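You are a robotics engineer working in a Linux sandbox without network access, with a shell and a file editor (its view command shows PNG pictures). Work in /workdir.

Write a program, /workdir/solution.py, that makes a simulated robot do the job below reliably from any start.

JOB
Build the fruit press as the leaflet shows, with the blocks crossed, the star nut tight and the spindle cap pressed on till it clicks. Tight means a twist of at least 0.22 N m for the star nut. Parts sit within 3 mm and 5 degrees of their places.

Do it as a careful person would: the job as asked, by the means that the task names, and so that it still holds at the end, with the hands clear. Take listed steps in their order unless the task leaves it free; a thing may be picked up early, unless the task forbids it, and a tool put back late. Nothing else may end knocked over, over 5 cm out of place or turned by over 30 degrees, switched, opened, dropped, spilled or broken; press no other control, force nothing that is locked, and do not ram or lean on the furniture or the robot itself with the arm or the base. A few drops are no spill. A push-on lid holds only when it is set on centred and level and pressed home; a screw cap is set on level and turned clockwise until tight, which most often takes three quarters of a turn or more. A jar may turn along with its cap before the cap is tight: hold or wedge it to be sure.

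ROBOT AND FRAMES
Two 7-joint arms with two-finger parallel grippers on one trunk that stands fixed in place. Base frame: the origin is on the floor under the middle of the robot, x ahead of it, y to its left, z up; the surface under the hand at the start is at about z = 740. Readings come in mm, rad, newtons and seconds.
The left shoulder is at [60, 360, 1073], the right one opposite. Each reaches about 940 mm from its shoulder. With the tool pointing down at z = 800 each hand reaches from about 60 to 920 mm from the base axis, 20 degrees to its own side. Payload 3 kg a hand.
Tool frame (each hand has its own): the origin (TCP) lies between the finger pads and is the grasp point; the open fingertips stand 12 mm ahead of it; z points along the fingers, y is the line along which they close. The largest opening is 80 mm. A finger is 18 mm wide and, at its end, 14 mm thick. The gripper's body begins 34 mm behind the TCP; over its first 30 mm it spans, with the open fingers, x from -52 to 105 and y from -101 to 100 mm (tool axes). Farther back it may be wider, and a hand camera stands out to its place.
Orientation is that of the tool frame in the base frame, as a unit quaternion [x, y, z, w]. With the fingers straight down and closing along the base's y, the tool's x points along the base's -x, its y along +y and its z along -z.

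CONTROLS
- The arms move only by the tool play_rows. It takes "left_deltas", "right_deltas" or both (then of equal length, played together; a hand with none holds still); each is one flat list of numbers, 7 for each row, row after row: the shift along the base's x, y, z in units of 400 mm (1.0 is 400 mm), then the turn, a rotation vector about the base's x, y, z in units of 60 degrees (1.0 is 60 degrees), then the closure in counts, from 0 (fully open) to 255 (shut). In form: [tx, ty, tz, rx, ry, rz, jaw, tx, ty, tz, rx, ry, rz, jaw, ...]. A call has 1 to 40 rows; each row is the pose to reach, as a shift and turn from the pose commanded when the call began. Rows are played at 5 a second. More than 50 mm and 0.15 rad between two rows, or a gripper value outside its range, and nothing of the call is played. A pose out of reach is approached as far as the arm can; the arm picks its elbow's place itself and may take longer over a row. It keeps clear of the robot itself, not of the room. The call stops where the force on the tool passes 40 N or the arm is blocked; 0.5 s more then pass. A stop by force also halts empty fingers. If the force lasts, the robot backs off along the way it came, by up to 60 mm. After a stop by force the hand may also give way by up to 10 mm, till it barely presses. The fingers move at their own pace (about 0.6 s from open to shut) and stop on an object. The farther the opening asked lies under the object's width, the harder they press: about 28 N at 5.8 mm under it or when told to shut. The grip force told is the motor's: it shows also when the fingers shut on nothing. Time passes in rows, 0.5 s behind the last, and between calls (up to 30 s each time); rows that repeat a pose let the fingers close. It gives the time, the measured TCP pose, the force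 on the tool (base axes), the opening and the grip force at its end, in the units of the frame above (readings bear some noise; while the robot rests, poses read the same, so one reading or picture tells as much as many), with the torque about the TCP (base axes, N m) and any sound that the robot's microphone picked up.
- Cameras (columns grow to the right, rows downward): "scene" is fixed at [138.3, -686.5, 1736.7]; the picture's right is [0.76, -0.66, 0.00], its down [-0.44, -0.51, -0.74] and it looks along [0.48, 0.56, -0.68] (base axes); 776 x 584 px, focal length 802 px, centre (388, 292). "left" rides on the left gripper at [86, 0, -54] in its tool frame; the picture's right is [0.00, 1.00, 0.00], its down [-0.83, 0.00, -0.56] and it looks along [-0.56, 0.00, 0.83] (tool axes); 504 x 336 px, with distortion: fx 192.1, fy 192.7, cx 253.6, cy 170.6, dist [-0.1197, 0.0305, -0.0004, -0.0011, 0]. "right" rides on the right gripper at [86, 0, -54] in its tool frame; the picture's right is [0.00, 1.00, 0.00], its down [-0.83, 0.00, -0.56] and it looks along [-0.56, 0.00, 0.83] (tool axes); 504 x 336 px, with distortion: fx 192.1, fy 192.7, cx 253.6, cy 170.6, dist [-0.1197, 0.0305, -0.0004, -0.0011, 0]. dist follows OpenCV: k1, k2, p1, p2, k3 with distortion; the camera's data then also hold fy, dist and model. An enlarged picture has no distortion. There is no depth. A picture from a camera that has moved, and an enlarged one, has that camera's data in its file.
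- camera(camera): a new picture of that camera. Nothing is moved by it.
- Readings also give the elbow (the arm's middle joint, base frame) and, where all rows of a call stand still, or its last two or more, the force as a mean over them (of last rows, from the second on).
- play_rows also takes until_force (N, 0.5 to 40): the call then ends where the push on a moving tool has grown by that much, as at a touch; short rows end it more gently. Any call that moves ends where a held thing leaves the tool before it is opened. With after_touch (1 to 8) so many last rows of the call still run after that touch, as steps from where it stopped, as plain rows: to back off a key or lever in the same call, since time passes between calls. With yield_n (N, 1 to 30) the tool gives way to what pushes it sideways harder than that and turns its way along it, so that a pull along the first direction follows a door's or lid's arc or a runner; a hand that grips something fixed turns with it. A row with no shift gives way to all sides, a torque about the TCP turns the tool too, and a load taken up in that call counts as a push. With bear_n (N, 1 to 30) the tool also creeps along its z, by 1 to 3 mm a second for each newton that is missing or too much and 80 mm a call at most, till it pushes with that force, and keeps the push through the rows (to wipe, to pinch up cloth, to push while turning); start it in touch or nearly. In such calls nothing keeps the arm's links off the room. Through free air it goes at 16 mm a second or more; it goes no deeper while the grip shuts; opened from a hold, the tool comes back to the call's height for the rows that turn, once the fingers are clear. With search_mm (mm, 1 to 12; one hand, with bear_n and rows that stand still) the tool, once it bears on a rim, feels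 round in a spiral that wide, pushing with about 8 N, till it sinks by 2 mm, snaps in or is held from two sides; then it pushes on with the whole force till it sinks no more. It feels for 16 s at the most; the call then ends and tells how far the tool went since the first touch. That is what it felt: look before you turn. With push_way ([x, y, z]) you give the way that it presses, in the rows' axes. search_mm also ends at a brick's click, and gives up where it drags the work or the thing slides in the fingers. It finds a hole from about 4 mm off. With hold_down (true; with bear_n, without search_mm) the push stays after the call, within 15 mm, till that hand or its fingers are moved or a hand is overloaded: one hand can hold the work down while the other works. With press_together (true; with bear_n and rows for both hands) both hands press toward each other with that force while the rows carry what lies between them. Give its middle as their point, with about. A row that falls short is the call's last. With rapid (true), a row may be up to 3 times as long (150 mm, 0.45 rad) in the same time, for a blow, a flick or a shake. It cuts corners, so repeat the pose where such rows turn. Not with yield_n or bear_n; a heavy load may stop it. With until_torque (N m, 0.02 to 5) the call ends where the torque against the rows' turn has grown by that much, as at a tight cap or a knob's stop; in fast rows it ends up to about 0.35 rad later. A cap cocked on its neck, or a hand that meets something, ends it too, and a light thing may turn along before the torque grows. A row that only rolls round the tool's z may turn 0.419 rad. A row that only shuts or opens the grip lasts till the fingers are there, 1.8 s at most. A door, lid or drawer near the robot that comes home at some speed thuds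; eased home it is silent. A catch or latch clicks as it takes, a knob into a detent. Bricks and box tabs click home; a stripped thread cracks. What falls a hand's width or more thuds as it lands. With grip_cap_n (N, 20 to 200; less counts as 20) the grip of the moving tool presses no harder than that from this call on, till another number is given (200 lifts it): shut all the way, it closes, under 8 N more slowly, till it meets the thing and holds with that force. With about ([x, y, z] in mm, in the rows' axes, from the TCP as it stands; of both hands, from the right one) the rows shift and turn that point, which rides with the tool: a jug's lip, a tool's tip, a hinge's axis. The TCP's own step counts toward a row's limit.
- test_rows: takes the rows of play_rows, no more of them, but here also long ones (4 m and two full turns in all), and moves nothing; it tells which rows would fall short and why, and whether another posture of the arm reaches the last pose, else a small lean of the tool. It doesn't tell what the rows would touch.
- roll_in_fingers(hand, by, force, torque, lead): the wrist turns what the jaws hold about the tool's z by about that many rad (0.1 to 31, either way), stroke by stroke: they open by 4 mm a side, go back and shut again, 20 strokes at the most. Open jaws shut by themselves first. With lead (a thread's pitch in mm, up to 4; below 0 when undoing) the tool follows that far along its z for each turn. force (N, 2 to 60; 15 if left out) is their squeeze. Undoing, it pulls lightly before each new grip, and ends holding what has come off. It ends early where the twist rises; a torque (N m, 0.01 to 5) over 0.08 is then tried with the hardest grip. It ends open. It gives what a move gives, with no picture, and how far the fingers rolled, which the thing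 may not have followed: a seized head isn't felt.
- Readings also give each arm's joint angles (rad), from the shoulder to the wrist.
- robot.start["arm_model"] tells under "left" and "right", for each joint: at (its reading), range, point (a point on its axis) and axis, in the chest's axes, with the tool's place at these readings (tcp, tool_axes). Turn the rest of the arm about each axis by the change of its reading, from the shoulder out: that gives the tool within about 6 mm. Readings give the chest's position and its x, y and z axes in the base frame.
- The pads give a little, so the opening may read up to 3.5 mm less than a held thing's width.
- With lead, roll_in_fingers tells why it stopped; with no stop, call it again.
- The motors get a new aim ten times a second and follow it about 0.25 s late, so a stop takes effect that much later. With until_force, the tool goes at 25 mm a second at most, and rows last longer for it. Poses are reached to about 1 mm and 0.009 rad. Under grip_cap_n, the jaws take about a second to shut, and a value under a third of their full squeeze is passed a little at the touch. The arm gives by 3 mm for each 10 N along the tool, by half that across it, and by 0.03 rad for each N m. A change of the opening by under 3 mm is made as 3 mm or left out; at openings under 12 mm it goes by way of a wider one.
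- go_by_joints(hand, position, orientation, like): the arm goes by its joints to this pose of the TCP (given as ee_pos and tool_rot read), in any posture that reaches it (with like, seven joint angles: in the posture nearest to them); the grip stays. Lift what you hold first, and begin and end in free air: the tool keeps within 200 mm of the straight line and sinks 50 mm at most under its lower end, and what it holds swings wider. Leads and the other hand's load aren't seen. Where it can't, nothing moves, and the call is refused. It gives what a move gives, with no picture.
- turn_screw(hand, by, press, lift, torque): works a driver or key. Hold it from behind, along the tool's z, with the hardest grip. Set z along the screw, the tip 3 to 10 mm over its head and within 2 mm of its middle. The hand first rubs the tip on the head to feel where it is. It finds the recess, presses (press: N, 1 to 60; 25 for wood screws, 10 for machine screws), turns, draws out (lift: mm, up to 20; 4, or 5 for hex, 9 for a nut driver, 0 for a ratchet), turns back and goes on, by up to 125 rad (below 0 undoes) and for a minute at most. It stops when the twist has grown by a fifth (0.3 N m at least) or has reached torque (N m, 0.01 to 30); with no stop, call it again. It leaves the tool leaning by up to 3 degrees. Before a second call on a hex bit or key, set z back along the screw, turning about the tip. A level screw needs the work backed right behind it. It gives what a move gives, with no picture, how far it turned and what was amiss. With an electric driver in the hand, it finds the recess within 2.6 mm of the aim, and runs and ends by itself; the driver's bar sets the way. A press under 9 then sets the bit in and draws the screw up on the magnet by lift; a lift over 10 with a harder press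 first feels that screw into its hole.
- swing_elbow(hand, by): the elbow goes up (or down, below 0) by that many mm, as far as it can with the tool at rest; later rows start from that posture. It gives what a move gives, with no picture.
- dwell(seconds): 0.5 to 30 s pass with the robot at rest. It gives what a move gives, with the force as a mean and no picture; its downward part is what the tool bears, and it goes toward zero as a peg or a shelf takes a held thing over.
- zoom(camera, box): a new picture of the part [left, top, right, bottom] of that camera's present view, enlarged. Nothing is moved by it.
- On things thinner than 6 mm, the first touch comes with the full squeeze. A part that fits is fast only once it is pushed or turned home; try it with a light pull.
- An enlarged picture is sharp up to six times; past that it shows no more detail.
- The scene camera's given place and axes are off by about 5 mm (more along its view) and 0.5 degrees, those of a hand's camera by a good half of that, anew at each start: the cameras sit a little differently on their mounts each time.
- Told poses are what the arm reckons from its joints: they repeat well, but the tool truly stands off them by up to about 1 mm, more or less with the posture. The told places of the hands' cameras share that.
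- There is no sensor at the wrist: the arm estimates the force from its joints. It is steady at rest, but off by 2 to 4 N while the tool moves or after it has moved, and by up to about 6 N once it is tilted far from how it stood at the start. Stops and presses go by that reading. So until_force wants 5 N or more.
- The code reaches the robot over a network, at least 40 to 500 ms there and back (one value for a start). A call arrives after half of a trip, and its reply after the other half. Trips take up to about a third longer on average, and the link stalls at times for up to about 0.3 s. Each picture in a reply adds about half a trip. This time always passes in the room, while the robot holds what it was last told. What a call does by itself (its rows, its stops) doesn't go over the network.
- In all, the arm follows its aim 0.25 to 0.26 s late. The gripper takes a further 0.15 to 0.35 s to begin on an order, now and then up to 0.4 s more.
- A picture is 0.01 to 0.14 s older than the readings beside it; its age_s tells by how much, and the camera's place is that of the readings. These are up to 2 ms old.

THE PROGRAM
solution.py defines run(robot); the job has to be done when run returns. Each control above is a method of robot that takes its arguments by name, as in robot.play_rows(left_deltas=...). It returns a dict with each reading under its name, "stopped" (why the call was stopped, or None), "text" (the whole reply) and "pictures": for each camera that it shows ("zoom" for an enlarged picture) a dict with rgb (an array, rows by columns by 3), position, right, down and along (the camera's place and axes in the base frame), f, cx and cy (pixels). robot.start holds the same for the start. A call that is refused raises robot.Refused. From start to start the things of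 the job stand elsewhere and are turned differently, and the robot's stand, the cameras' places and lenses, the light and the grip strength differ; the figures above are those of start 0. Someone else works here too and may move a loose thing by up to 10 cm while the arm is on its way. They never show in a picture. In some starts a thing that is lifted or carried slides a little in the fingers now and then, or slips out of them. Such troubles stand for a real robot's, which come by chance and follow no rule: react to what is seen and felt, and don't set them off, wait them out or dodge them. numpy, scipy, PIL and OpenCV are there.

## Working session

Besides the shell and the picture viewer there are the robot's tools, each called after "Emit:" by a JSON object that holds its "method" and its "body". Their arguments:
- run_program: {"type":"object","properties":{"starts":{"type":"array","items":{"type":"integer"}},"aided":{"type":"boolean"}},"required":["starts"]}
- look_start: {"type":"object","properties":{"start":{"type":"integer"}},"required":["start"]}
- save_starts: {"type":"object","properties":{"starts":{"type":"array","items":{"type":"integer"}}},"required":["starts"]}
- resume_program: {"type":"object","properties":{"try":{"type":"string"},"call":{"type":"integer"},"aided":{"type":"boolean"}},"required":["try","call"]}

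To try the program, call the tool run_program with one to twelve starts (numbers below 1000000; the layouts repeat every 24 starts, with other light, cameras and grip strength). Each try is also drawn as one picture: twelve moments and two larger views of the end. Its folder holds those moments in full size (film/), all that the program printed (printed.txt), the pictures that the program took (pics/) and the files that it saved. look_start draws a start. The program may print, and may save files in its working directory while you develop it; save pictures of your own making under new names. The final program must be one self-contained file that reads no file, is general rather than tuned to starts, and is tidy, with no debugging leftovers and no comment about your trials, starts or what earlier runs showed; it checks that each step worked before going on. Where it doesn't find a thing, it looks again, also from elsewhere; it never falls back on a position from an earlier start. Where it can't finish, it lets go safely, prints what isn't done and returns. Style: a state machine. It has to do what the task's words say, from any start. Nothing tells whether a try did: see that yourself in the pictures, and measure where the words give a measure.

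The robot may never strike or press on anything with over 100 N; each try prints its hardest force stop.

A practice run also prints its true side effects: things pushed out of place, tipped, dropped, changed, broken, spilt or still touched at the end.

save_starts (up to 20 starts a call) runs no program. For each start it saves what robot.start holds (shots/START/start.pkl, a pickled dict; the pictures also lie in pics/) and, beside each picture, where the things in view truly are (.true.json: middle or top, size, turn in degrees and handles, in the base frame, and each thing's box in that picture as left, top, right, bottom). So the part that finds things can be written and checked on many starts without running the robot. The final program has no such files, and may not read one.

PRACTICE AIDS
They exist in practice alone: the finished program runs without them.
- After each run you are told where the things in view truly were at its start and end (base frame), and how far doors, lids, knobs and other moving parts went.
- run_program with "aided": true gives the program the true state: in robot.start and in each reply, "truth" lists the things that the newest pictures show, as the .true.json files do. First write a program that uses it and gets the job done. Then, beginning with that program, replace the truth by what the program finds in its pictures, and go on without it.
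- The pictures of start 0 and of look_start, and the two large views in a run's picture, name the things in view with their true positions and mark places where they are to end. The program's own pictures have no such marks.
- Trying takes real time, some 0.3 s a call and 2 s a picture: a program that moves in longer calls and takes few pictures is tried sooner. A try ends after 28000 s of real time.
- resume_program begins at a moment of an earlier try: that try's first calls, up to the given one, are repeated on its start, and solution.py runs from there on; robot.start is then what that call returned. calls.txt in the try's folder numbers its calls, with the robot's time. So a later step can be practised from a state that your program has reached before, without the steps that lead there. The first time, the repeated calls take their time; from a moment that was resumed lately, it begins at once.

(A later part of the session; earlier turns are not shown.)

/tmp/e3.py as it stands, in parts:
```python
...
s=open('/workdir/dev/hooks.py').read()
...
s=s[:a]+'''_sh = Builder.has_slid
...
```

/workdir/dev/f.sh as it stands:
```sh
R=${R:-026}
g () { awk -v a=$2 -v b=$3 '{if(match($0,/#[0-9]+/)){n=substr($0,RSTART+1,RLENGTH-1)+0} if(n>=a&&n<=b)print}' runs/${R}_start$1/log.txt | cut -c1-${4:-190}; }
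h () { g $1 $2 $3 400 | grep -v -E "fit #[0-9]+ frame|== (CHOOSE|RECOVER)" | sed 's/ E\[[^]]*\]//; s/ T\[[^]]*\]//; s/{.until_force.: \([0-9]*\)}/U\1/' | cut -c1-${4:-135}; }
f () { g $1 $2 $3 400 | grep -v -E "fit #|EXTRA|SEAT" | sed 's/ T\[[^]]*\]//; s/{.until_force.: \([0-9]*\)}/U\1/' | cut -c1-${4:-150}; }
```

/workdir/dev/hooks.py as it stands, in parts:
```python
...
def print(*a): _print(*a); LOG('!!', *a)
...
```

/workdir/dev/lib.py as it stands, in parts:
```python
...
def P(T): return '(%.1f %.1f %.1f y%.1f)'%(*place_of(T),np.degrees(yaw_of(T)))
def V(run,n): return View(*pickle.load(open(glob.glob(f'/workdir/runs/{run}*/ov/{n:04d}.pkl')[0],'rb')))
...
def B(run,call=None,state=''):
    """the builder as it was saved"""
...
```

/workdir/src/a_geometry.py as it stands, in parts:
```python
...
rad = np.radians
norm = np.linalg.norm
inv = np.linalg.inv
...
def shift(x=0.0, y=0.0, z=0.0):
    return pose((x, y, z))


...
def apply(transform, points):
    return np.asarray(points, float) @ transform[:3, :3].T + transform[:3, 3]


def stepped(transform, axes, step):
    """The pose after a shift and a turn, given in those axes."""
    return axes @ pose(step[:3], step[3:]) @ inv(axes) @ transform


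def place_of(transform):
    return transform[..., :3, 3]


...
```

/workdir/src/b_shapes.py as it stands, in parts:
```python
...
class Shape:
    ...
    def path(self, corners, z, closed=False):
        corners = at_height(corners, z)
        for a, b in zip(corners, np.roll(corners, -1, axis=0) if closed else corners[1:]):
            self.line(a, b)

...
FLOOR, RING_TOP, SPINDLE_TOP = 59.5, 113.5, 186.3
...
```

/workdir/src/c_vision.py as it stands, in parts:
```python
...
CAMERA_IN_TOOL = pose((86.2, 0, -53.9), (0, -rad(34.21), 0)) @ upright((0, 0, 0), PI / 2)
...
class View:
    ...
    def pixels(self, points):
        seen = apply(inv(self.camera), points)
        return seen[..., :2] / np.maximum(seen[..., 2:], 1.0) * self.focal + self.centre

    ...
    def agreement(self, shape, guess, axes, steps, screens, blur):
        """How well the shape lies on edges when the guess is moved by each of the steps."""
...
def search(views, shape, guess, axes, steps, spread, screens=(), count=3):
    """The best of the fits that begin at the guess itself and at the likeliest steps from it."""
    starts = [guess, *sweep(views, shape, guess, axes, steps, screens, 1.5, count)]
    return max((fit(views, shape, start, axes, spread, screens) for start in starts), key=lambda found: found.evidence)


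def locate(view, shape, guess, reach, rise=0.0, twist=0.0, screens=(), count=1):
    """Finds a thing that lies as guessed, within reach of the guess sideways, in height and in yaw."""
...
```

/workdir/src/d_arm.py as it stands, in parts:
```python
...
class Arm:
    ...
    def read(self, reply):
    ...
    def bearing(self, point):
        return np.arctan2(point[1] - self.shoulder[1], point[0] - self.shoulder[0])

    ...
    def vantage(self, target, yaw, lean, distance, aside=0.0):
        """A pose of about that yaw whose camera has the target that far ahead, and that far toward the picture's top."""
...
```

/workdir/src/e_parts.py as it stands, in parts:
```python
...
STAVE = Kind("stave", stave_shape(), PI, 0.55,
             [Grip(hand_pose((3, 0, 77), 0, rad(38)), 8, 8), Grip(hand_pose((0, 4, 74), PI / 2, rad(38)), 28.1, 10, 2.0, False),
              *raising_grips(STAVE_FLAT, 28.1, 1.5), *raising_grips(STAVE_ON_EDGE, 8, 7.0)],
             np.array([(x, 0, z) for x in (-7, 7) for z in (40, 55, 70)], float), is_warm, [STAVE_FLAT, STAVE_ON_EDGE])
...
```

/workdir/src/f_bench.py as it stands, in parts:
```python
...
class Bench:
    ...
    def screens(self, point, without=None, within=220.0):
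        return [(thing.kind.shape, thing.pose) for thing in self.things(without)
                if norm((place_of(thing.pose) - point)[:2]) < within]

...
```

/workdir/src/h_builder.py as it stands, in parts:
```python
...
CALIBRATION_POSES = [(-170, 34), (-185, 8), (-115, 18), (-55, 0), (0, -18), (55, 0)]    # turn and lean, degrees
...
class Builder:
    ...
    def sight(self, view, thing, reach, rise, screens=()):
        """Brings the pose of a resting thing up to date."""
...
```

```bash
cd /workdir; R=027; . dev/f.sh; g 23 268 312 210 | sed 's/ T\[[^]]*\]//'
```

```text
  #268 t549 l rows 3  -> [816.8, 239.3, 827.2] F[-0.8, 1.9, -1.1] w7.6 g21 E[ 346  290 1215]  
  #269 t551 l rows 5  -> [816.9, 239.4, 853.4] F[-0.8, 1.4, -3.1] w7.6 g21 E[ 338  295 1232]  
== INSERT #269 t551 cpu99
  #270 t553 l rows 5  -> [816.5, 239.5, 983.1] F[-0.9, 1.9, -2.0] w7.6 g21 E[ 292  317 1299]  
  #271 t555 l rows 8  -> [701.8, 114.0, 983.8] F[-0.4, 0.7, -2.3] w7.6 g21 E[ 211  190 1307]  
  #272 t558 l rows 8  -> [586.9, -10.4, 983.3] F[-1.0, 0.2, -1.7] w7.6 g21 E[ 217  125 1237]  
  #273 t559 l rows 2  -> [588.4, -9.8, 959.0] F[-0.5, -0.4, -0.7] w7.6 g21 E[ 218  122 1231]  
    fit #274 frame 0.96/301 (643.4 0.6 740.5|-0.0 0.0 -100.1)
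    fit #274 frame 0.96/304 (643.4 0.6 740.5|-0.0 0.0 -100.0)
    fit #274 stave 0.95/81 (588.0 -7.1 881.7|0.3 -0.1 -82.0) d [ 0.1 -0.7 -0.2] [ 0.1 -0.   0.1]
    fit #274 stave 0.95/81 (588.0 -7.1 881.6|0.4 -0.1 -81.9) d [ 0.1 -0.6 -0.3] [0.2 0.  0.2]
    fit #274 stave 0.94/77 (588.0 -7.1 881.5|0.4 -0.1 -81.9) d [ 0.1 -0.6 -0.4] [0.2 0.1 0.2]
    fit #274 stave 0.85/86 (588.0 -7.3 880.5|0.1 -0.3 -81.9) d [ 0.1 -0.8 -1.4] [ 0.1 -0.2  0.2]
    fit #274 stave 0.84/87 (588.0 -6.8 885.1|0.6 0.1 -81.9) d [ 0.1 -0.3  3.2] [0.2 0.3 0.2]
  #275 t562 l rows 6 {'until_force': 9} -> [588.4, -10.3, 934.1] F[-1.4, 0.6, -0.9] w7.6 g21 E[ 221  119 1223]  
    fit #276 frame 0.96/294 (643.3 0.7 740.8|-0.0 0.0 -100.1)
  #277 t565 l rows 9 {'until_force': 9} -> [587.5, -10.5, 926.7] F[-1.5, 1.0, -0.6] w7.6 g22 E[ 221  118 1222]  
  #278 t569 l rows 15 {'until_force': 9} -> [588.3, -10.4, 877.1] F[-1.5, 1.7, 7.3] w7.6 g21 E[ 226  109 1200]  
   LETGO stave (-0.2 0.7 -0.4|0.3 0.1 -0.1) roll -0.81 -0.79 stretch 659
  #279 t571 l rows 3  -> [588.2, -10.4, 877.1] F[-0.4, 0.0, -1.9] w15.5 g0 E[ 225  109 1201]  
== VERIFY #279 t571 cpu100
  #280 t573 l rows 2  -> [588.3, -9.9, 907.8] F[-1.3, -0.6, -1.3] w15.5 g0 E[ 222  114 1214]  
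  #281 t575 l rows 6  -> [586.6, -1.5, 985.5] F[-0.4, 0.8, -2.0] w15.5 g0 E[ 189  193 1322]  
    fit #282 frame 0.95/386 (642.8 1.4 740.3|-0.0 0.0 -100.1)
    fit #282 frame 0.94/396 (642.8 1.4 740.3|-0.0 0.0 -100.1)
    fit #282 stave 0.81/83 (586.7 -6.4 800.9|-0.0 0.0 -81.9)
   SEAT stave True (17.5 -53.9 60.6|0.0 0.0 18.2) (-0.0 -0.0 1.1|0.0 -0.0 0.2)
== CHOOSE #282 t575 cpu101
== PICK #282 t575 cpu101 stave left grip 0 (742.1 294.9 750.0|0.0 -0.0 179.8) -> (56.7 0.0 59.5|-0.0 -0.0 -90.0) cost 0.8
  #283 t578 l rows 8  -> [663.2, 146.5, 959.6] F[-1.1, 1.2, -1.3] w15.5 g0 E[ 204  224 1333]  
  #284 t581 l rows 8  -> [740.0, 294.8, 932.6] F[-2.2, 0.8, -2.6] w15.5 g0 E[ 270  330 1321]  
  #285 t582 l rows 3  -> [739.2, 295.8, 886.6] F[-0.6, 2.5, -1.2] w15.5 g0 E[ 293  316 1297]  
    fit #286 stave 0.24/106 (743.1 295.0 750.0|-0.0 0.0 -175.6)
    fit #286 stave 0.65/120 (739.3 297.8 750.0|-0.0 0.0 -179.9)
    fit #286 stave 0.75/120 (743.1 297.8 750.0|0.0 -0.0 180.0)
  #287 t585 l rows 3  -> [740.9, 297.4, 850.7] F[-0.9, 1.1, -2.2] w15.5 g0 E[ 311  306 1274]  
    fit #288 stave 0.53/108 (742.4 297.8 750.0|-0.0 -0.0 -178.6)
    fit #288 stave 0.54/118 (742.4 297.8 750.0|-0.0 -0.0 -178.5)
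  #289 t586 l rows 2  -> [740.0, 297.3, 850.5] F[-0.7, 1.7, -1.8] w15.5 g0 E[ 310  300 1274]  
  #290 t588 l rows 7 {'until_force': 8} -> [741.1, 297.0, 844.8] F[-1.9, 1.8, -1.2] w15.5 g0 E[ 314  298 1269] row 4 (left hand): the force on the tool changed by as much 
!! pick: the fingers met something over the stave
== RECOVER #290 t588 cpu101
  #291 t592 l rows 13  -> [740.4, 297.3, 1009.8] F[-1.9, 1.9, -2.0] w15.5 g0 E[ 230  348 1352]  
== CHOOSE #291 t592 cpu101
== PICK #291 t592 cpu102 stave left grip 0 (817.1 294.7 750.0|0.0 -0.0 179.8) -> (56.7 0.0 59.5|-0.0 -0.0 -90.0) cost 0.8
  #292 t594 l rows 5  -> [814.2, 294.3, 886.7] F[-1.1, 1.5, -0.4] w15.5 g0 E[ 328  335 1258]  
    fit #293 stave 0.05/116 (818.5 294.6 750.0|-0.0 0.0 -177.1)
    fit #293 stave 0.56/84 (817.4 297.9 750.0|0.0 -0.0 179.3)
    fit #293 stave 0.69/121 (819.0 297.4 750.0|0.0 -0.0 176.9)
  #294 t596 l rows 3  -> [816.6, 297.7, 850.5] F[-0.8, 1.6, -2.1] w15.5 g0 E[ 344  348 1235]  
    fit #295 stave 0.45/105 (819.1 297.2 750.0|0.0 -0.0 177.8)
    fit #295 stave 0.68/120 (817.3 297.7 750.0|-0.0 0.0 -179.9)
  #296 t598 l rows 2  -> [815.1, 297.1, 850.5] F[-0.6, 1.9, -2.5] w15.5 g0 E[ 342  333 1236]  
  #297 t600 l rows 7 {'until_force': 8} -> [815.7, 297.4, 845.0] F[-1.1, 2.3, -0.8] w15.5 g0 E[ 344  332 1232] row 5 (left hand): the force on the tool changed by as much 
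!! pick: the fingers met something over the stave
== RECOVER #297 t600 cpu102
  #298 t603 l rows 12  -> [814.9, 297.2, 1009.4] F[-0.4, 1.2, -1.9] w15.5 g0 E[ 281  359 1313]  
== CHOOSE #298 t603 cpu102
== PICK #298 t603 cpu102 stave left grip 0 (742.3 344.9 750.0|0.0 -0.0 179.8) -> (56.7 0.0 59.5|-0.0 -0.0 -90.0) cost 0.8
  #299 t605 l rows 5  -> [739.6, 345.1, 886.7] F[-1.0, 2.0, -2.4] w15.5 g0 E[ 295  354 1299]  
    fit #300 stave 0.00/107 (743.7 345.7 750.0|0.0 -0.0 176.8)
    fit #300 stave 0.90/106 (743.6 339.1 750.0|-0.0 -0.0 -178.7)
    fit #300 stave 0.96/110 (743.6 339.4 750.0|0.0 -0.0 179.8)
  #301 t607 l rows 3  -> [741.2, 339.8, 850.1] F[-1.0, 2.1, -2.2] w15.5 g0 E[ 315  341 1276]  
    fit #302 stave 0.77/106 (744.2 339.5 750.0|-0.0 0.0 -179.8)
    fit #302 stave 0.82/106 (744.2 339.5 750.0|-0.0 0.0 -179.8)
    fit #302 stave 0.88/107 (744.1 339.6 750.0|0.0 -0.0 179.6)
  #303 t610 l rows 7 {'until_force': 8} -> [741.9, 339.1, 827.0] F[-1.5, 2.5, -1.8] w15.5 g0 E[ 327  335 1260]  
    fit #304 stave 0.74/106 (744.4 339.6 750.0|0.0 -0.0 179.9)
  #305 t612 l rows 3  -> [741.9, 339.2, 827.0] F[-1.4, 2.5, -1.8] w7.6 g21 E[ 327  335 1260]  
  #306 t614 l rows 5  -> [742.0, 339.0, 853.4] F[-0.9, 0.8, -2.7] w7.6 g21 E[ 314  341 1277]  
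== INSERT #306 t614 cpu103
  #307 t616 l rows 6  -> [741.3, 339.1, 1026.8] F[-1.5, 1.6, -1.8] w7.6 g21 E[ 221  376 1356]  
  #308 t619 l rows 7  -> [681.0, 124.5, 1027.4] F[-0.9, 2.6, -2.1] w7.6 g21 E[ 202  317 1364]  
  #309 t621 l rows 6  -> [630.9, -54.3, 1026.5] F[-1.4, 3.5, -1.9] w7.6 g21 E[ 210  261 1346]  
  #310 t622 l rows 3  -> [629.8, -54.1, 958.9] F[-1.4, 3.0, -1.8] w7.6 g21 E[ 233  242 1324]  
    fit #311 frame 0.77/284 (641.5 2.0 740.2|-0.0 0.0 -100.1)
    fit #311 frame 0.94/282 (641.4 1.9 740.4|-0.0 0.0 -100.1)
    fit #311 frame 0.95/282 (641.4 1.9 740.4|-0.0 0.0 -100.1)
    fit #311 frame 0.95/284 (641.4 1.9 740.4|-0.0 0.0 -100.1)
    fit #311 stave 0.88/82 (631.7 -53.9 882.1|0.4 -0.5 170.1) d [-0.6  0.   0.3] [ 0.  -0.3 -0. ]
    fit #311 stave 0.88/82 (631.7 -53.8 882.3|0.5 -0.5 170.0) d [-0.6  0.1  0.4] [ 0.  -0.3 -0.1]
    fit #311 stave 0.88/74 (631.7 -53.8 881.9|0.3 -0.5 169.9) d [-0.6  0.1 -0. ] [ 0.  -0.2 -0.2]
    fit #311 stave 0.79/66 (631.5 -53.7 878.1|-1.8 -0.5 170.1) d [-0.7  0.1 -3.7] [-0.2  1.2 -0. ]
    fit #311 stave 0.78/67 (634.6 -54.6 879.2|-5.0 0.4 169.9) d [ 2.4 -0.7 -2.7] [ 0.3  3.4 -0.2]
  #312 t626 l rows 7 {'until_force': 9} -> [629.2, -53.7, 933.7] F[-0.9, 2.3, -2.5] w7.6 g21 E[ 241  235 1314]  
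```

```bash
cd /workdir; for d in runs/027*; do echo -n "$d: "; awk '/^== /{if($2=="PICK")k=$6; s=$2} s=="INSERT"&&/fit #[0-9]+ frame/{split($4,a,"/"); if(!(k in m)||a[2]<m[k])m[k]=a[2]; if(k=="drain")printf "%s ",$4} END{for(k in m)printf " %s:%d",k,m[k]; print ""}' $d/log.txt; done | cut -c1-250
```

```text
runs/027_start12: 1.00/24 1.00/51  drain:24 washer:156 block:116 half:315 stave:191
runs/027_start13: 0.95/42 1.00/72  drain:42 block:126 half:313 stave:176
runs/027_start14: 0.71/24 0.95/20 1.00/20 0.70/56 0.78/59  star:138 drain:20 spindle:133 washer:161 block:103 half:312 stave:175
runs/027_start15: 0.88/25 0.81/42 0.69/64 0.77/61 0.91/22 1.00/22 0.75/57 0.83/23 0.79/29 0.62/55 0.72/53 0.95/20 0.87/30 0.73/55 0.79/52 0.96/23 0.96/28 0.63/57 0.79/56 0.77/22 0.88/24 0.79/28 0.85/34 0.49/63 0.58/65 0.75/20 0.95/19 0.47/47 0.60/43 
runs/027_start16: 0.97/30 0.97/61  star:116 drain:30 spindle:137 washer:159 block:124 half:316 stave:181
runs/027_start17: 0.97/35 0.95/73  star:129 drain:35 spindle:129 washer:151 block:138 half:315 stave:180
runs/027_start18: 0.87/31 0.98/66  star:119 drain:31 spindle:127 washer:106 block:131 half:313 stave:177
runs/027_start19: 1.00/20 1.00/19 0.84/37 0.97/40  drain:19 half:319
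runs/027_start20: 0.79/19 0.94/17 0.95/19 0.80/50  star:149 drain:17 spindle:34 washer:160 block:119 half:315 stave:180
runs/027_start21: 0.90/30 0.97/75  star:149 drain:30 spindle:136 washer:146 block:138 half:318 stave:185
runs/027_start22: 0.91/35 0.94/36 0.99/73  drain:35 block:132 half:313 stave:178
runs/027_start23: 1.00/32 1.00/59  star:131 drain:32 spindle:132 washer:156 block:133 half:312 stave:187
```

```bash
cd /workdir; cat dev/v6.py; python dev/v6.py 027_start23 286 288 293 300
```

```text
import cv2,numpy as np,sys
r=sys.argv[1];ims=[cv2.resize(cv2.imread('/workdir/runs/%s/ov/%04d.jpg'%(r,int(n))),(756,504)) for n in sys.argv[2:]]
c=2 if len(ims)<=4 else 3
if c==3: ims=[cv2.resize(i,(600,400),interpolation=cv2.INTER_AREA) for i in ims]
while len(ims)%c: ims.append(ims[0]*0)
cv2.imwrite('/workdir/dev/m.png',np.vstack([np.hstack(ims[i:i+c]) for i in range(0,len(ims),c)]))
```

View /workdir/dev/m.png

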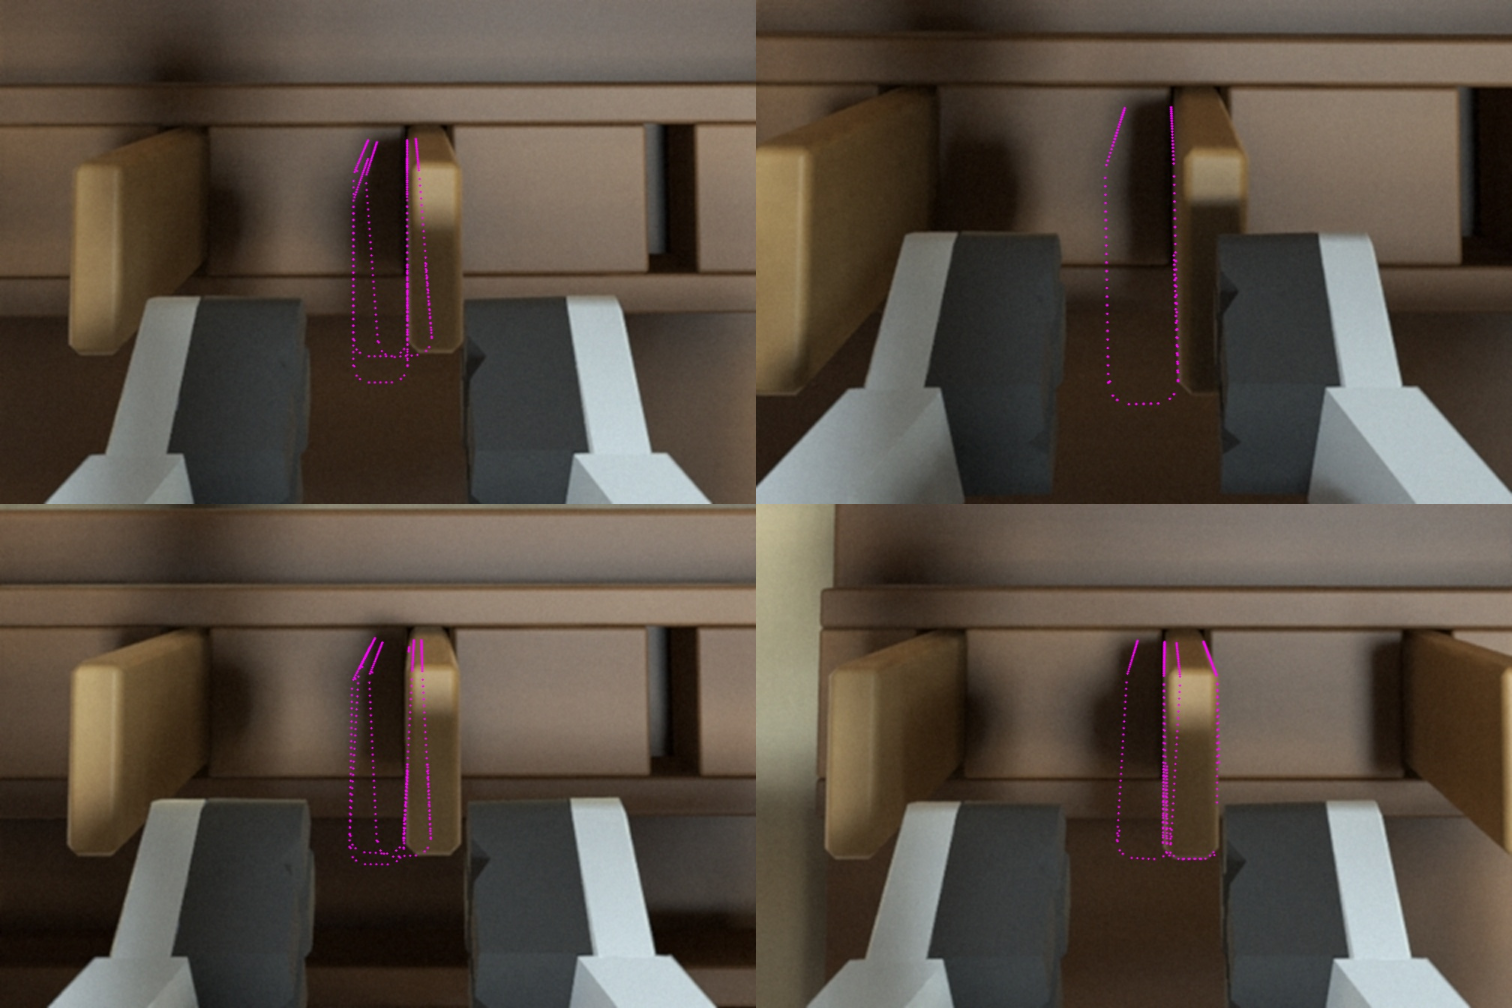

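```bash
cd /workdir; export OMP_NUM_THREADS=1 OPENBLAS_NUM_THREADS=1; cat > dev/r1.py <<'EOF'
# regression of the first look in PICK: perturbed guesses
exec(open('/workdir/dev/lib.py').read())
import re
exec(sys.argv[3] if len(sys.argv)>3 else '')
rng=np.random.default_rng(0);res={}
for d in sorted(glob.glob('/workdir/runs/%s*'%sys.argv[1])):
    n=os.path.basename(d);L=open(d+'/log.txt').read().split('\n== ')
    for k,(a,nx) in enumerate(zip(L,L[1:])):
        if not(a.startswith('PICK') and nx.startswith('INSERT')): continue
        call=int(re.search(r'#(\d+)',a)[1]);fits=re.findall(r'fit #(\d+) \S+ \S+ \(([^|]*)\|',a)
        b=B(n+'/',call,'pick');th=b.job.thing
        if sys.argv[2]!='all' and th.kind is not STAVE: continue
        if th.kind is STAVE and k%int(os.environ.get('EVERY',2)): continue
        v=V(n+'/',int(fits[0][0]));true=np.array(fits[-1][1].split(),float)
        on=th.kind is STAVE;t0=time.time()
        for e in ((2,6,0),(-3,-6,0)):
            err=true+e-place_of(th.pose)
            for t in [b.bench.rack,*b.bench.loose]: t.pose=shift(*err)@t.pose
            keep=th.pose
            try: b.sight(v,th,15,0 if on else 10);miss=norm((place_of(th.pose)-true)[:2])
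            except Trouble: miss=99
            th.pose=keep
            r=res.setdefault(th.kind.name,[0,0,0]);r[0]+=1;r[1]+=miss>3
            if miss>3: print(n,fits[0][0],th.kind.name,e,round(miss,1))
        r[2]+=time.time()-t0
print(res)
EOF
cat > /tmp/nms.py <<'EOF'
def sweep(views, shape, guess, axes, steps, screens=(), blur=1.0, count=1):
    scores = sum(view.agreement(shape, guess, axes, steps, screens, blur) for view in views) - 1e-6 * norm(steps, axis=1)
    steps = steps[np.argsort(-scores)[:400 * count - 399]]
    corners = apply(inv(axes) @ guess, shape.bounds) @ Rotation.from_rotvec(-steps[:, 3:]).as_matrix() + steps[:, None, :3]
    outlines = np.hstack([view.pixels(apply(axes, corners)).reshape(len(steps), -1) for view in views])
    outdone = KDTree(outlines).query_pairs(3.5 * blur, p=np.inf, output_type="ndarray")[:, 1]
    return [stepped(guess, axes, step) for step in np.delete(steps, outdone, axis=0)[:count]]
EOF
(python dev/r1.py 027 all > /tmp/o1 2>&1 &  python dev/r1.py 027 all "$(cat /tmp/nms.py)" > /tmp/o2 2>&1; wait); cat /tmp/o1; echo; cat /tmp/o2
```

```text
Traceback (most recent call last):
  File "/workdir/dev/r1.py", line 14, in <module>
    v=V(n+'/',int(fits[0][0]));true=np.array(fits[-1][1].split(),float)
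  File "<string>", line 5, in V
IndexError: list index out of range

Traceback (most recent call last):
  File "/workdir/dev/r1.py", line 14, in <module>
    v=V(n+'/',int(fits[0][0]));true=np.array(fits[-1][1].split(),float)
  File "<string>", line 5, in V
IndexError: list index out of range
```

```bash
cd /workdir; export OMP_NUM_THREADS=1 OPENBLAS_NUM_THREADS=1; sed -i "s|v=V(n+'/',int(fits\[0\]\[0\]))|v=V(n,int(fits[0][0]))|" dev/r1.py
(python dev/r1.py 027 all > /tmp/o1 2>&1 &  python dev/r1.py 027 all "$(cat /tmp/nms.py)" > /tmp/o2 2>&1; wait); cat /tmp/o1; echo; cat /tmp/o2
```

```text
027_start17 548 star nut (2, 6, 0) 4.5
{'drain plate': [34, np.int64(0), 13.743693113327026], 'half plate': [44, np.int64(0), 237.0634365081787], 'stave': [118, np.int64(0), 21.739365577697754], 'block': [40, np.int64(0), 160.5370032787323], 'washer': [18, np.int64(0), 8.537288665771484], 'star nut': [14, np.int64(1), 107.00060796737671], 'spindle cap': [14, np.int64(0), 27.416770696640015]}

027_start17 548 star nut (2, 6, 0) 4.5
027_start17 548 star nut (-3, -6, 0) 4.6
{'drain plate': [34, np.int64(0), 13.852943181991577], 'half plate': [44, np.int64(0), 237.1674370765686], 'stave': [118, np.int64(0), 21.02052927017212], 'block': [40, np.int64(0), 152.82792329788208], 'washer': [18, np.int64(0), 8.356319189071655], 'star nut': [14, np.int64(2), 107.91904616355896], 'spindle cap': [14, np.int64(0), 27.361883401870728]}
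```

```bash
cd /workdir; export OMP_NUM_THREADS=1 OPENBLAS_NUM_THREADS=1; cat > dev/r2.py <<'EOF'
exec(open('/workdir/dev/lib.py').read())
exec(sys.argv[1] if len(sys.argv)>1 else '')
for call,n in ((282,286),(291,293)):
  for dy in (0,-3,-5.5,-8,-11):
    b=B('027_start23/',call,'pick');th=b.job.thing;v=V('027_start23',n)
    for t in [b.bench.rack,*b.bench.loose]: t.pose=shift(0,dy)@t.pose
    g=th.pose;b.sight(v,th,15,0);print(n,dy,P(th.pose),end=' | ')
  print()
  T=shift(1.5,289.4-g[1,3])@g;s=locate(v,STAVE.shape,T,2,0,.04,b.bench.screens(place_of(T),without=th));print('true',P(s.pose),s.score,s.count,s.closure)
EOF
python dev/r2.py; python dev/r2.py "$(cat /tmp/nms.py)"; R=027; . dev/f.sh; h 17 545 556
```

```text
286 0 (743.1 297.8 750.0 y180.0) | 286 -3 (743.1 297.8 750.0 y180.0) | 286 -5.5 (743.5 289.7 750.0 y179.9) | 286 -8 (743.5 289.7 750.0 y179.9) | 286 -11 (743.5 289.7 750.0 y179.9) | 
true (743.5 289.7 750.0 y179.9) 0.9626168224299065 107 0.8095238095238095
293 0 (819.0 297.4 750.0 y176.9) | 293 -3 (818.7 289.7 750.0 y179.9) | 293 -5.5 (819.2 289.7 750.0 y179.6) | 293 -8 (818.7 289.7 750.0 y179.9) | 293 -11 (818.7 289.7 750.0 y179.9) | 
true (818.8 289.7 750.0 y179.8) 0.9615384615384616 104 0.9024390243902439
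286 0 (743.5 289.7 750.0 y179.9) | 286 -3 (743.5 289.7 750.0 y179.9) | 286 -5.5 (743.5 289.7 750.0 y179.9) | 286 -8 (743.5 289.7 750.0 y179.9) | 286 -11 (743.5 289.7 750.0 y179.9) | 
true (743.5 289.7 750.0 y179.9) 0.9626168224299065 107 0.8095238095238095
293 0 (818.7 289.7 750.0 y179.9) | 293 -3 (818.7 289.7 750.0 y179.9) | 293 -5.5 (819.2 289.7 750.0 y179.6) | 293 -8 (818.7 289.7 750.0 y179.9) | 293 -11 (818.7 289.7 750.0 y179.9) | 
true (818.8 289.7 750.0 y179.8) 0.9615384615384616 104 0.9024390243902439
  #545 t1046 l rows 8  -> [667.5, 201.3, 951.6] F[2.4, -0.9, 3.0] w67.2 g0  
  #546 t1048 l rows 8  -> [676.8, 239.5, 936.2] F[2.7, -1.9, 1.7] w67.2 g0  
  #547 t1050 l rows 4  -> [677.9, 239.3, 817.2] F[3.5, 0.4, 2.9] w67.2 g0  
    fit #548 star 0.24/228 (677.6 239.6 740.5|0.0 0.0 88.1)
    fit #548 star 0.45/240 (674.9 236.3 748.8|0.0 0.0 85.0)
    fit #548 star 0.61/238 (675.7 237.7 744.4|0.0 -0.0 86.8)
  #549 t1059 l rows 3  -> [675.9, 238.3, 781.6] F[1.0, -0.1, 2.3] w67.2 g0  
    fit #550 star 0.38/226 (675.6 237.9 744.0|0.0 -0.0 86.8)
    fit #550 star 0.50/226 (675.8 242.2 742.3|0.0 -0.0 86.8)
    fit #550 star 0.50/226 (675.8 242.2 742.2|0.0 -0.0 86.9)
  #551 t1061 l rows 2  -> [675.7, 242.4, 781.7] F[1.6, 0.1, 2.4] w67.2 g0  
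  #552 t1063 l rows 7 U8 -> [676.1, 243.1, 758.1] F[2.5, 0.3, 2.0] w67.2 g0  
    fit #553 star 0.54/238 (675.7 242.0 742.7|0.0 0.0 86.8)
  #554 t1065 l rows 2  -> [676.1, 241.8, 758.2] F[2.3, 0.7, 1.7] w67.2 g0  
  #555 t1066 l rows 2  -> [675.4, 242.5, 758.6] F[2.5, 0.6, 1.5] w67.2 g0  
  #556 t1068 l rows 3  -> [675.4, 242.6, 758.5] F[2.2, -0.2, 1.0] w57.8 g23  
```

```bash
cd /workdir; python dev/v6.py 027_start17 548 550 553 553; python - <<'EOF'
import cv2
im=cv2.imread('/workdir/dev/m.png');cv2.imwrite('/workdir/dev/m.png',im[:504])
EOF
R=027; . dev/f.sh; h 17 556 575 | grep -v rows
```

```text
== INSERT #557 t1070 cpu148
    fit #562 star 0.54/220 (631.8 75.2 955.4|-0.3 -0.8 -88.6) d [-0.   0.3  0.9] [ 0.4 -0.7  0.2]
    fit #562 star 0.60/220 (631.9 74.9 955.4|-1.3 -2.4 -88.4) d [0.1 0.1 0.9] [ 0.7 -2.3  0.4]
    fit #562 star 0.78/202 (631.9 74.5 956.9|-9.4 -10.3 -88.3) d [ 0.1 -0.3  2.4] [  0.5 -12.5   0.2]
    fit #562 star 0.71/207 (631.9 74.6 956.4|-7.5 -8.4 -88.4) d [ 0.1 -0.3  1.9] [  0.5 -10.1   0.2]
    fit #562 star 0.56/220 (631.9 74.9 954.9|0.5 -0.4 -88.4) d [ 0.1 -0.   0.4] [0.7 0.1 0.4]
!! SLID? 562 star nut 57.8 57.8
== GAUGE #562 t1080 cpu148
    fit #566 star 0.15/91 (545.3 119.8 985.8|31.2 0.5 -177.3)
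    fit #566 star 0.20/100 (548.0 119.8 982.2|31.2 0.5 -177.3)
    fit #566 star 0.29/99 (547.9 119.8 985.2|31.2 0.6 -177.3)
    fit #567 star 0.54/220 (545.8 119.7 985.6|31.2 0.2 -177.3)
    fit #566 star 0.72/107 (545.8 120.0 986.0|-10.8 -0.3 179.5)
    fit #566 star 0.72/109 (546.1 120.1 985.9|-12.8 -0.3 179.5)
    fit #567 star 0.67/209 (545.2 119.8 987.3|12.7 0.2 -179.5)
    fit #567 star 0.84/205 (545.2 119.8 987.8|12.4 0.2 -179.6)
!! GAUGED (3.9 -0.1 -1.4|-0.2 -12.1 -0.1) step 16
== INSERT #567 t1088 cpu149
    fit #571 star 0.82/211 (631.9 73.8 954.5|-0.2 -0.7 -88.4) d [ 0.1 -0.2 -0.3] [ 0.2 -0.6  0.1]
    fit #571 star 0.82/211 (631.9 73.7 954.5|-0.1 -1.0 -88.4) d [ 0.2 -0.3 -0.3] [ 0.5 -0.7  0.1]
    fit #571 star 0.82/211 (631.9 73.7 954.5|-0.1 -1.0 -88.4) d [ 0.2 -0.3 -0.3] [ 0.5 -0.7  0.1]
    fit #571 star 0.60/230 (632.0 70.8 951.6|-3.9 -4.3 -88.5) d [ 0.3 -3.2 -3.2] [ 0.1 -5.2 -0. ]
    fit #571 star 0.81/208 (631.9 73.9 954.6|0.3 -0.7 -88.4) d [ 0.2 -0.1 -0.3] [ 0.5 -0.2  0.1]
```

View /workdir/dev/m.png

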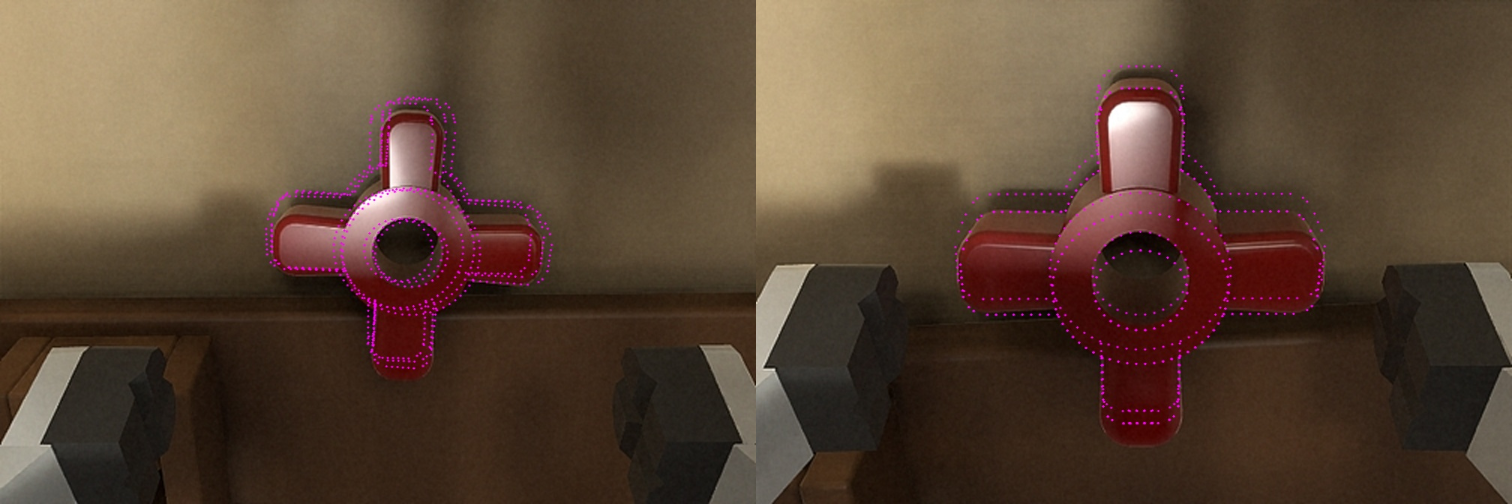

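```bash
cd /workdir; export OMP_NUM_THREADS=1 OPENBLAS_NUM_THREADS=1; cat > dev/c3.py <<'EOF'
exec(open('/workdir/dev/lib.py').read())
import re
for d in sorted(glob.glob('/workdir/runs/023*'))+sorted(glob.glob('/workdir/runs/027*')):
    f=sorted(glob.glob(d+'/st/*_choose.pkl'))[0];n=os.path.basename(d)
    b=B(n+'/',int(os.path.basename(f)[:4]),'choose');fr=b.bench.frame;out=[]
    for arm in b.arms.values():
        middle = apply(fr.pose, (0, 0, RING_TOP));r=[]
        for turn, lean in CALIBRATION_POSES:
            T=arm.vantage(middle, arm.bearing(middle) + arm.sense * rad(turn), rad(lean), 215, aside=35)
            s=apply(inv(T@CAMERA_IN_TOOL),middle);r.append('%d/%d'%(norm(s),np.degrees(np.arccos(s[2]/norm(s)))))
        out.append(' '.join(r))
    L=open(d+'/log.txt').read()
    print(n[-2:],place_of(fr.pose)[:2].round(),' | '.join(out),'cal',L.count('== CALIB'),'Rjobs',len(re.findall(r'== PICK.* right grip',L)))
EOF
python dev/c3.py
```

```text
24 [746.  89.] 217/9 217/9 217/9 217/9 217/9 217/9 | 217/9 217/9 217/9 225/7 217/9 225/7 cal 2 Rjobs 6
25 [742. 119.] 217/9 217/9 217/9 217/9 217/9 217/9 | 217/9 217/9 217/9 230/9 217/9 230/9 cal 2 Rjobs 7
26 [746. -21.] 217/9 217/9 217/9 217/9 217/9 217/9 | 217/9 217/9 217/9 217/9 217/9 217/9 cal 2 Rjobs 9
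27 [734. -54.] 217/9 217/9 217/9 217/9 217/9 217/9 | 217/9 217/9 217/9 217/9 217/9 217/9 cal 2 Rjobs 10
28 [731. 107.] 217/9 217/9 217/9 217/9 217/9 217/9 | 217/9 217/9 217/9 224/7 217/9 224/7 cal 2 Rjobs 6
29 [749. -30.] 217/9 217/9 217/9 217/9 217/9 217/9 | 217/9 217/9 217/9 217/9 217/9 217/9 cal 2 Rjobs 19
30 [757. 178.] 217/9 217/9 217/9 217/9 217/9 217/9 | 217/9 209/21 220/18 252/16 217/9 252/16 cal 2 Rjobs 4
31 [739.  59.] 217/9 217/9 217/9 217/9 217/9 217/9 | 217/9 217/9 217/9 218/8 217/9 218/8 cal 2 Rjobs 6
32 [755.  51.] 217/9 217/9 217/9 217/9 217/9 217/9 | 217/9 217/9 217/9 221/7 217/9 221/7 cal 3 Rjobs 6
33 [732. -44.] 217/9 217/9 217/9 217/9 217/9 217/9 | 217/9 217/9 217/9 217/9 217/9 217/9 cal 1 Rjobs 0
34 [749.  16.] 217/9 217/9 217/9 217/9 217/9 217/9 | 217/9 217/9 217/9 217/9 217/9 217/9 cal 2 Rjobs 4
35 [750.  43.] 217/9 217/9 217/9 217/9 217/9 217/9 | 217/9 217/9 217/9 219/8 217/9 219/8 cal 2 Rjobs 6
12 [738. -38.] 217/9 217/9 217/9 217/9 217/9 217/9 | 217/9 217/9 217/9 217/9 217/9 217/9 cal 2 Rjobs 9
13 [744.  19.] 217/9 217/9 217/9 217/9 217/9 217/9 | 217/9 217/9 217/9 217/9 217/9 217/9 cal 2 Rjobs 6
14 [755. -49.] 217/9 217/9 217/9 221/8 217/9 221/8 | 217/9 217/9 217/9 217/9 217/9 217/9 cal 3 Rjobs 7
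15 [726.  92.] 217/9 217/9 217/9 217/9 217/9 217/9 | 217/9 217/9 217/9 220/8 217/9 220/8 cal 2 Rjobs 7
16 [734. -47.] 217/9 217/9 217/9 217/9 217/9 217/9 | 217/9 217/9 217/9 217/9 217/9 217/9 cal 2 Rjobs 8
17 [758. 100.] 217/9 217/9 217/9 217/9 217/9 217/9 | 217/9 217/9 217/9 231/9 217/9 231/9 cal 2 Rjobs 7
18 [761. 108.] 217/9 217/9 217/9 217/9 217/9 217/9 | 217/9 215/11 217/10 234/10 217/9 234/10 cal 2 Rjobs 6
19 [744.  14.] 217/9 217/9 217/9 217/9 217/9 217/9 | 217/9 217/9 217/9 217/9 217/9 217/9 cal 2 Rjobs 4
20 [752.  52.] 217/9 217/9 217/9 217/9 217/9 217/9 | 217/9 217/9 217/9 220/8 217/9 220/8 cal 2 Rjobs 7
21 [757.  46.] 217/9 217/9 217/9 217/9 217/9 217/9 | 217/9 217/9 217/9 221/8 217/9 221/8 cal 2 Rjobs 6
22 [741.  80.] 217/9 217/9 217/9 217/9 217/9 217/9 | 217/9 217/9 217/9 222/7 217/9 222/7 cal 2 Rjobs 6
23 [749.  17.] 217/9 217/9 217/9 217/9 217/9 217/9 | 217/9 217/9 217/9 217/9 217/9 217/9 cal 2 Rjobs 7
```

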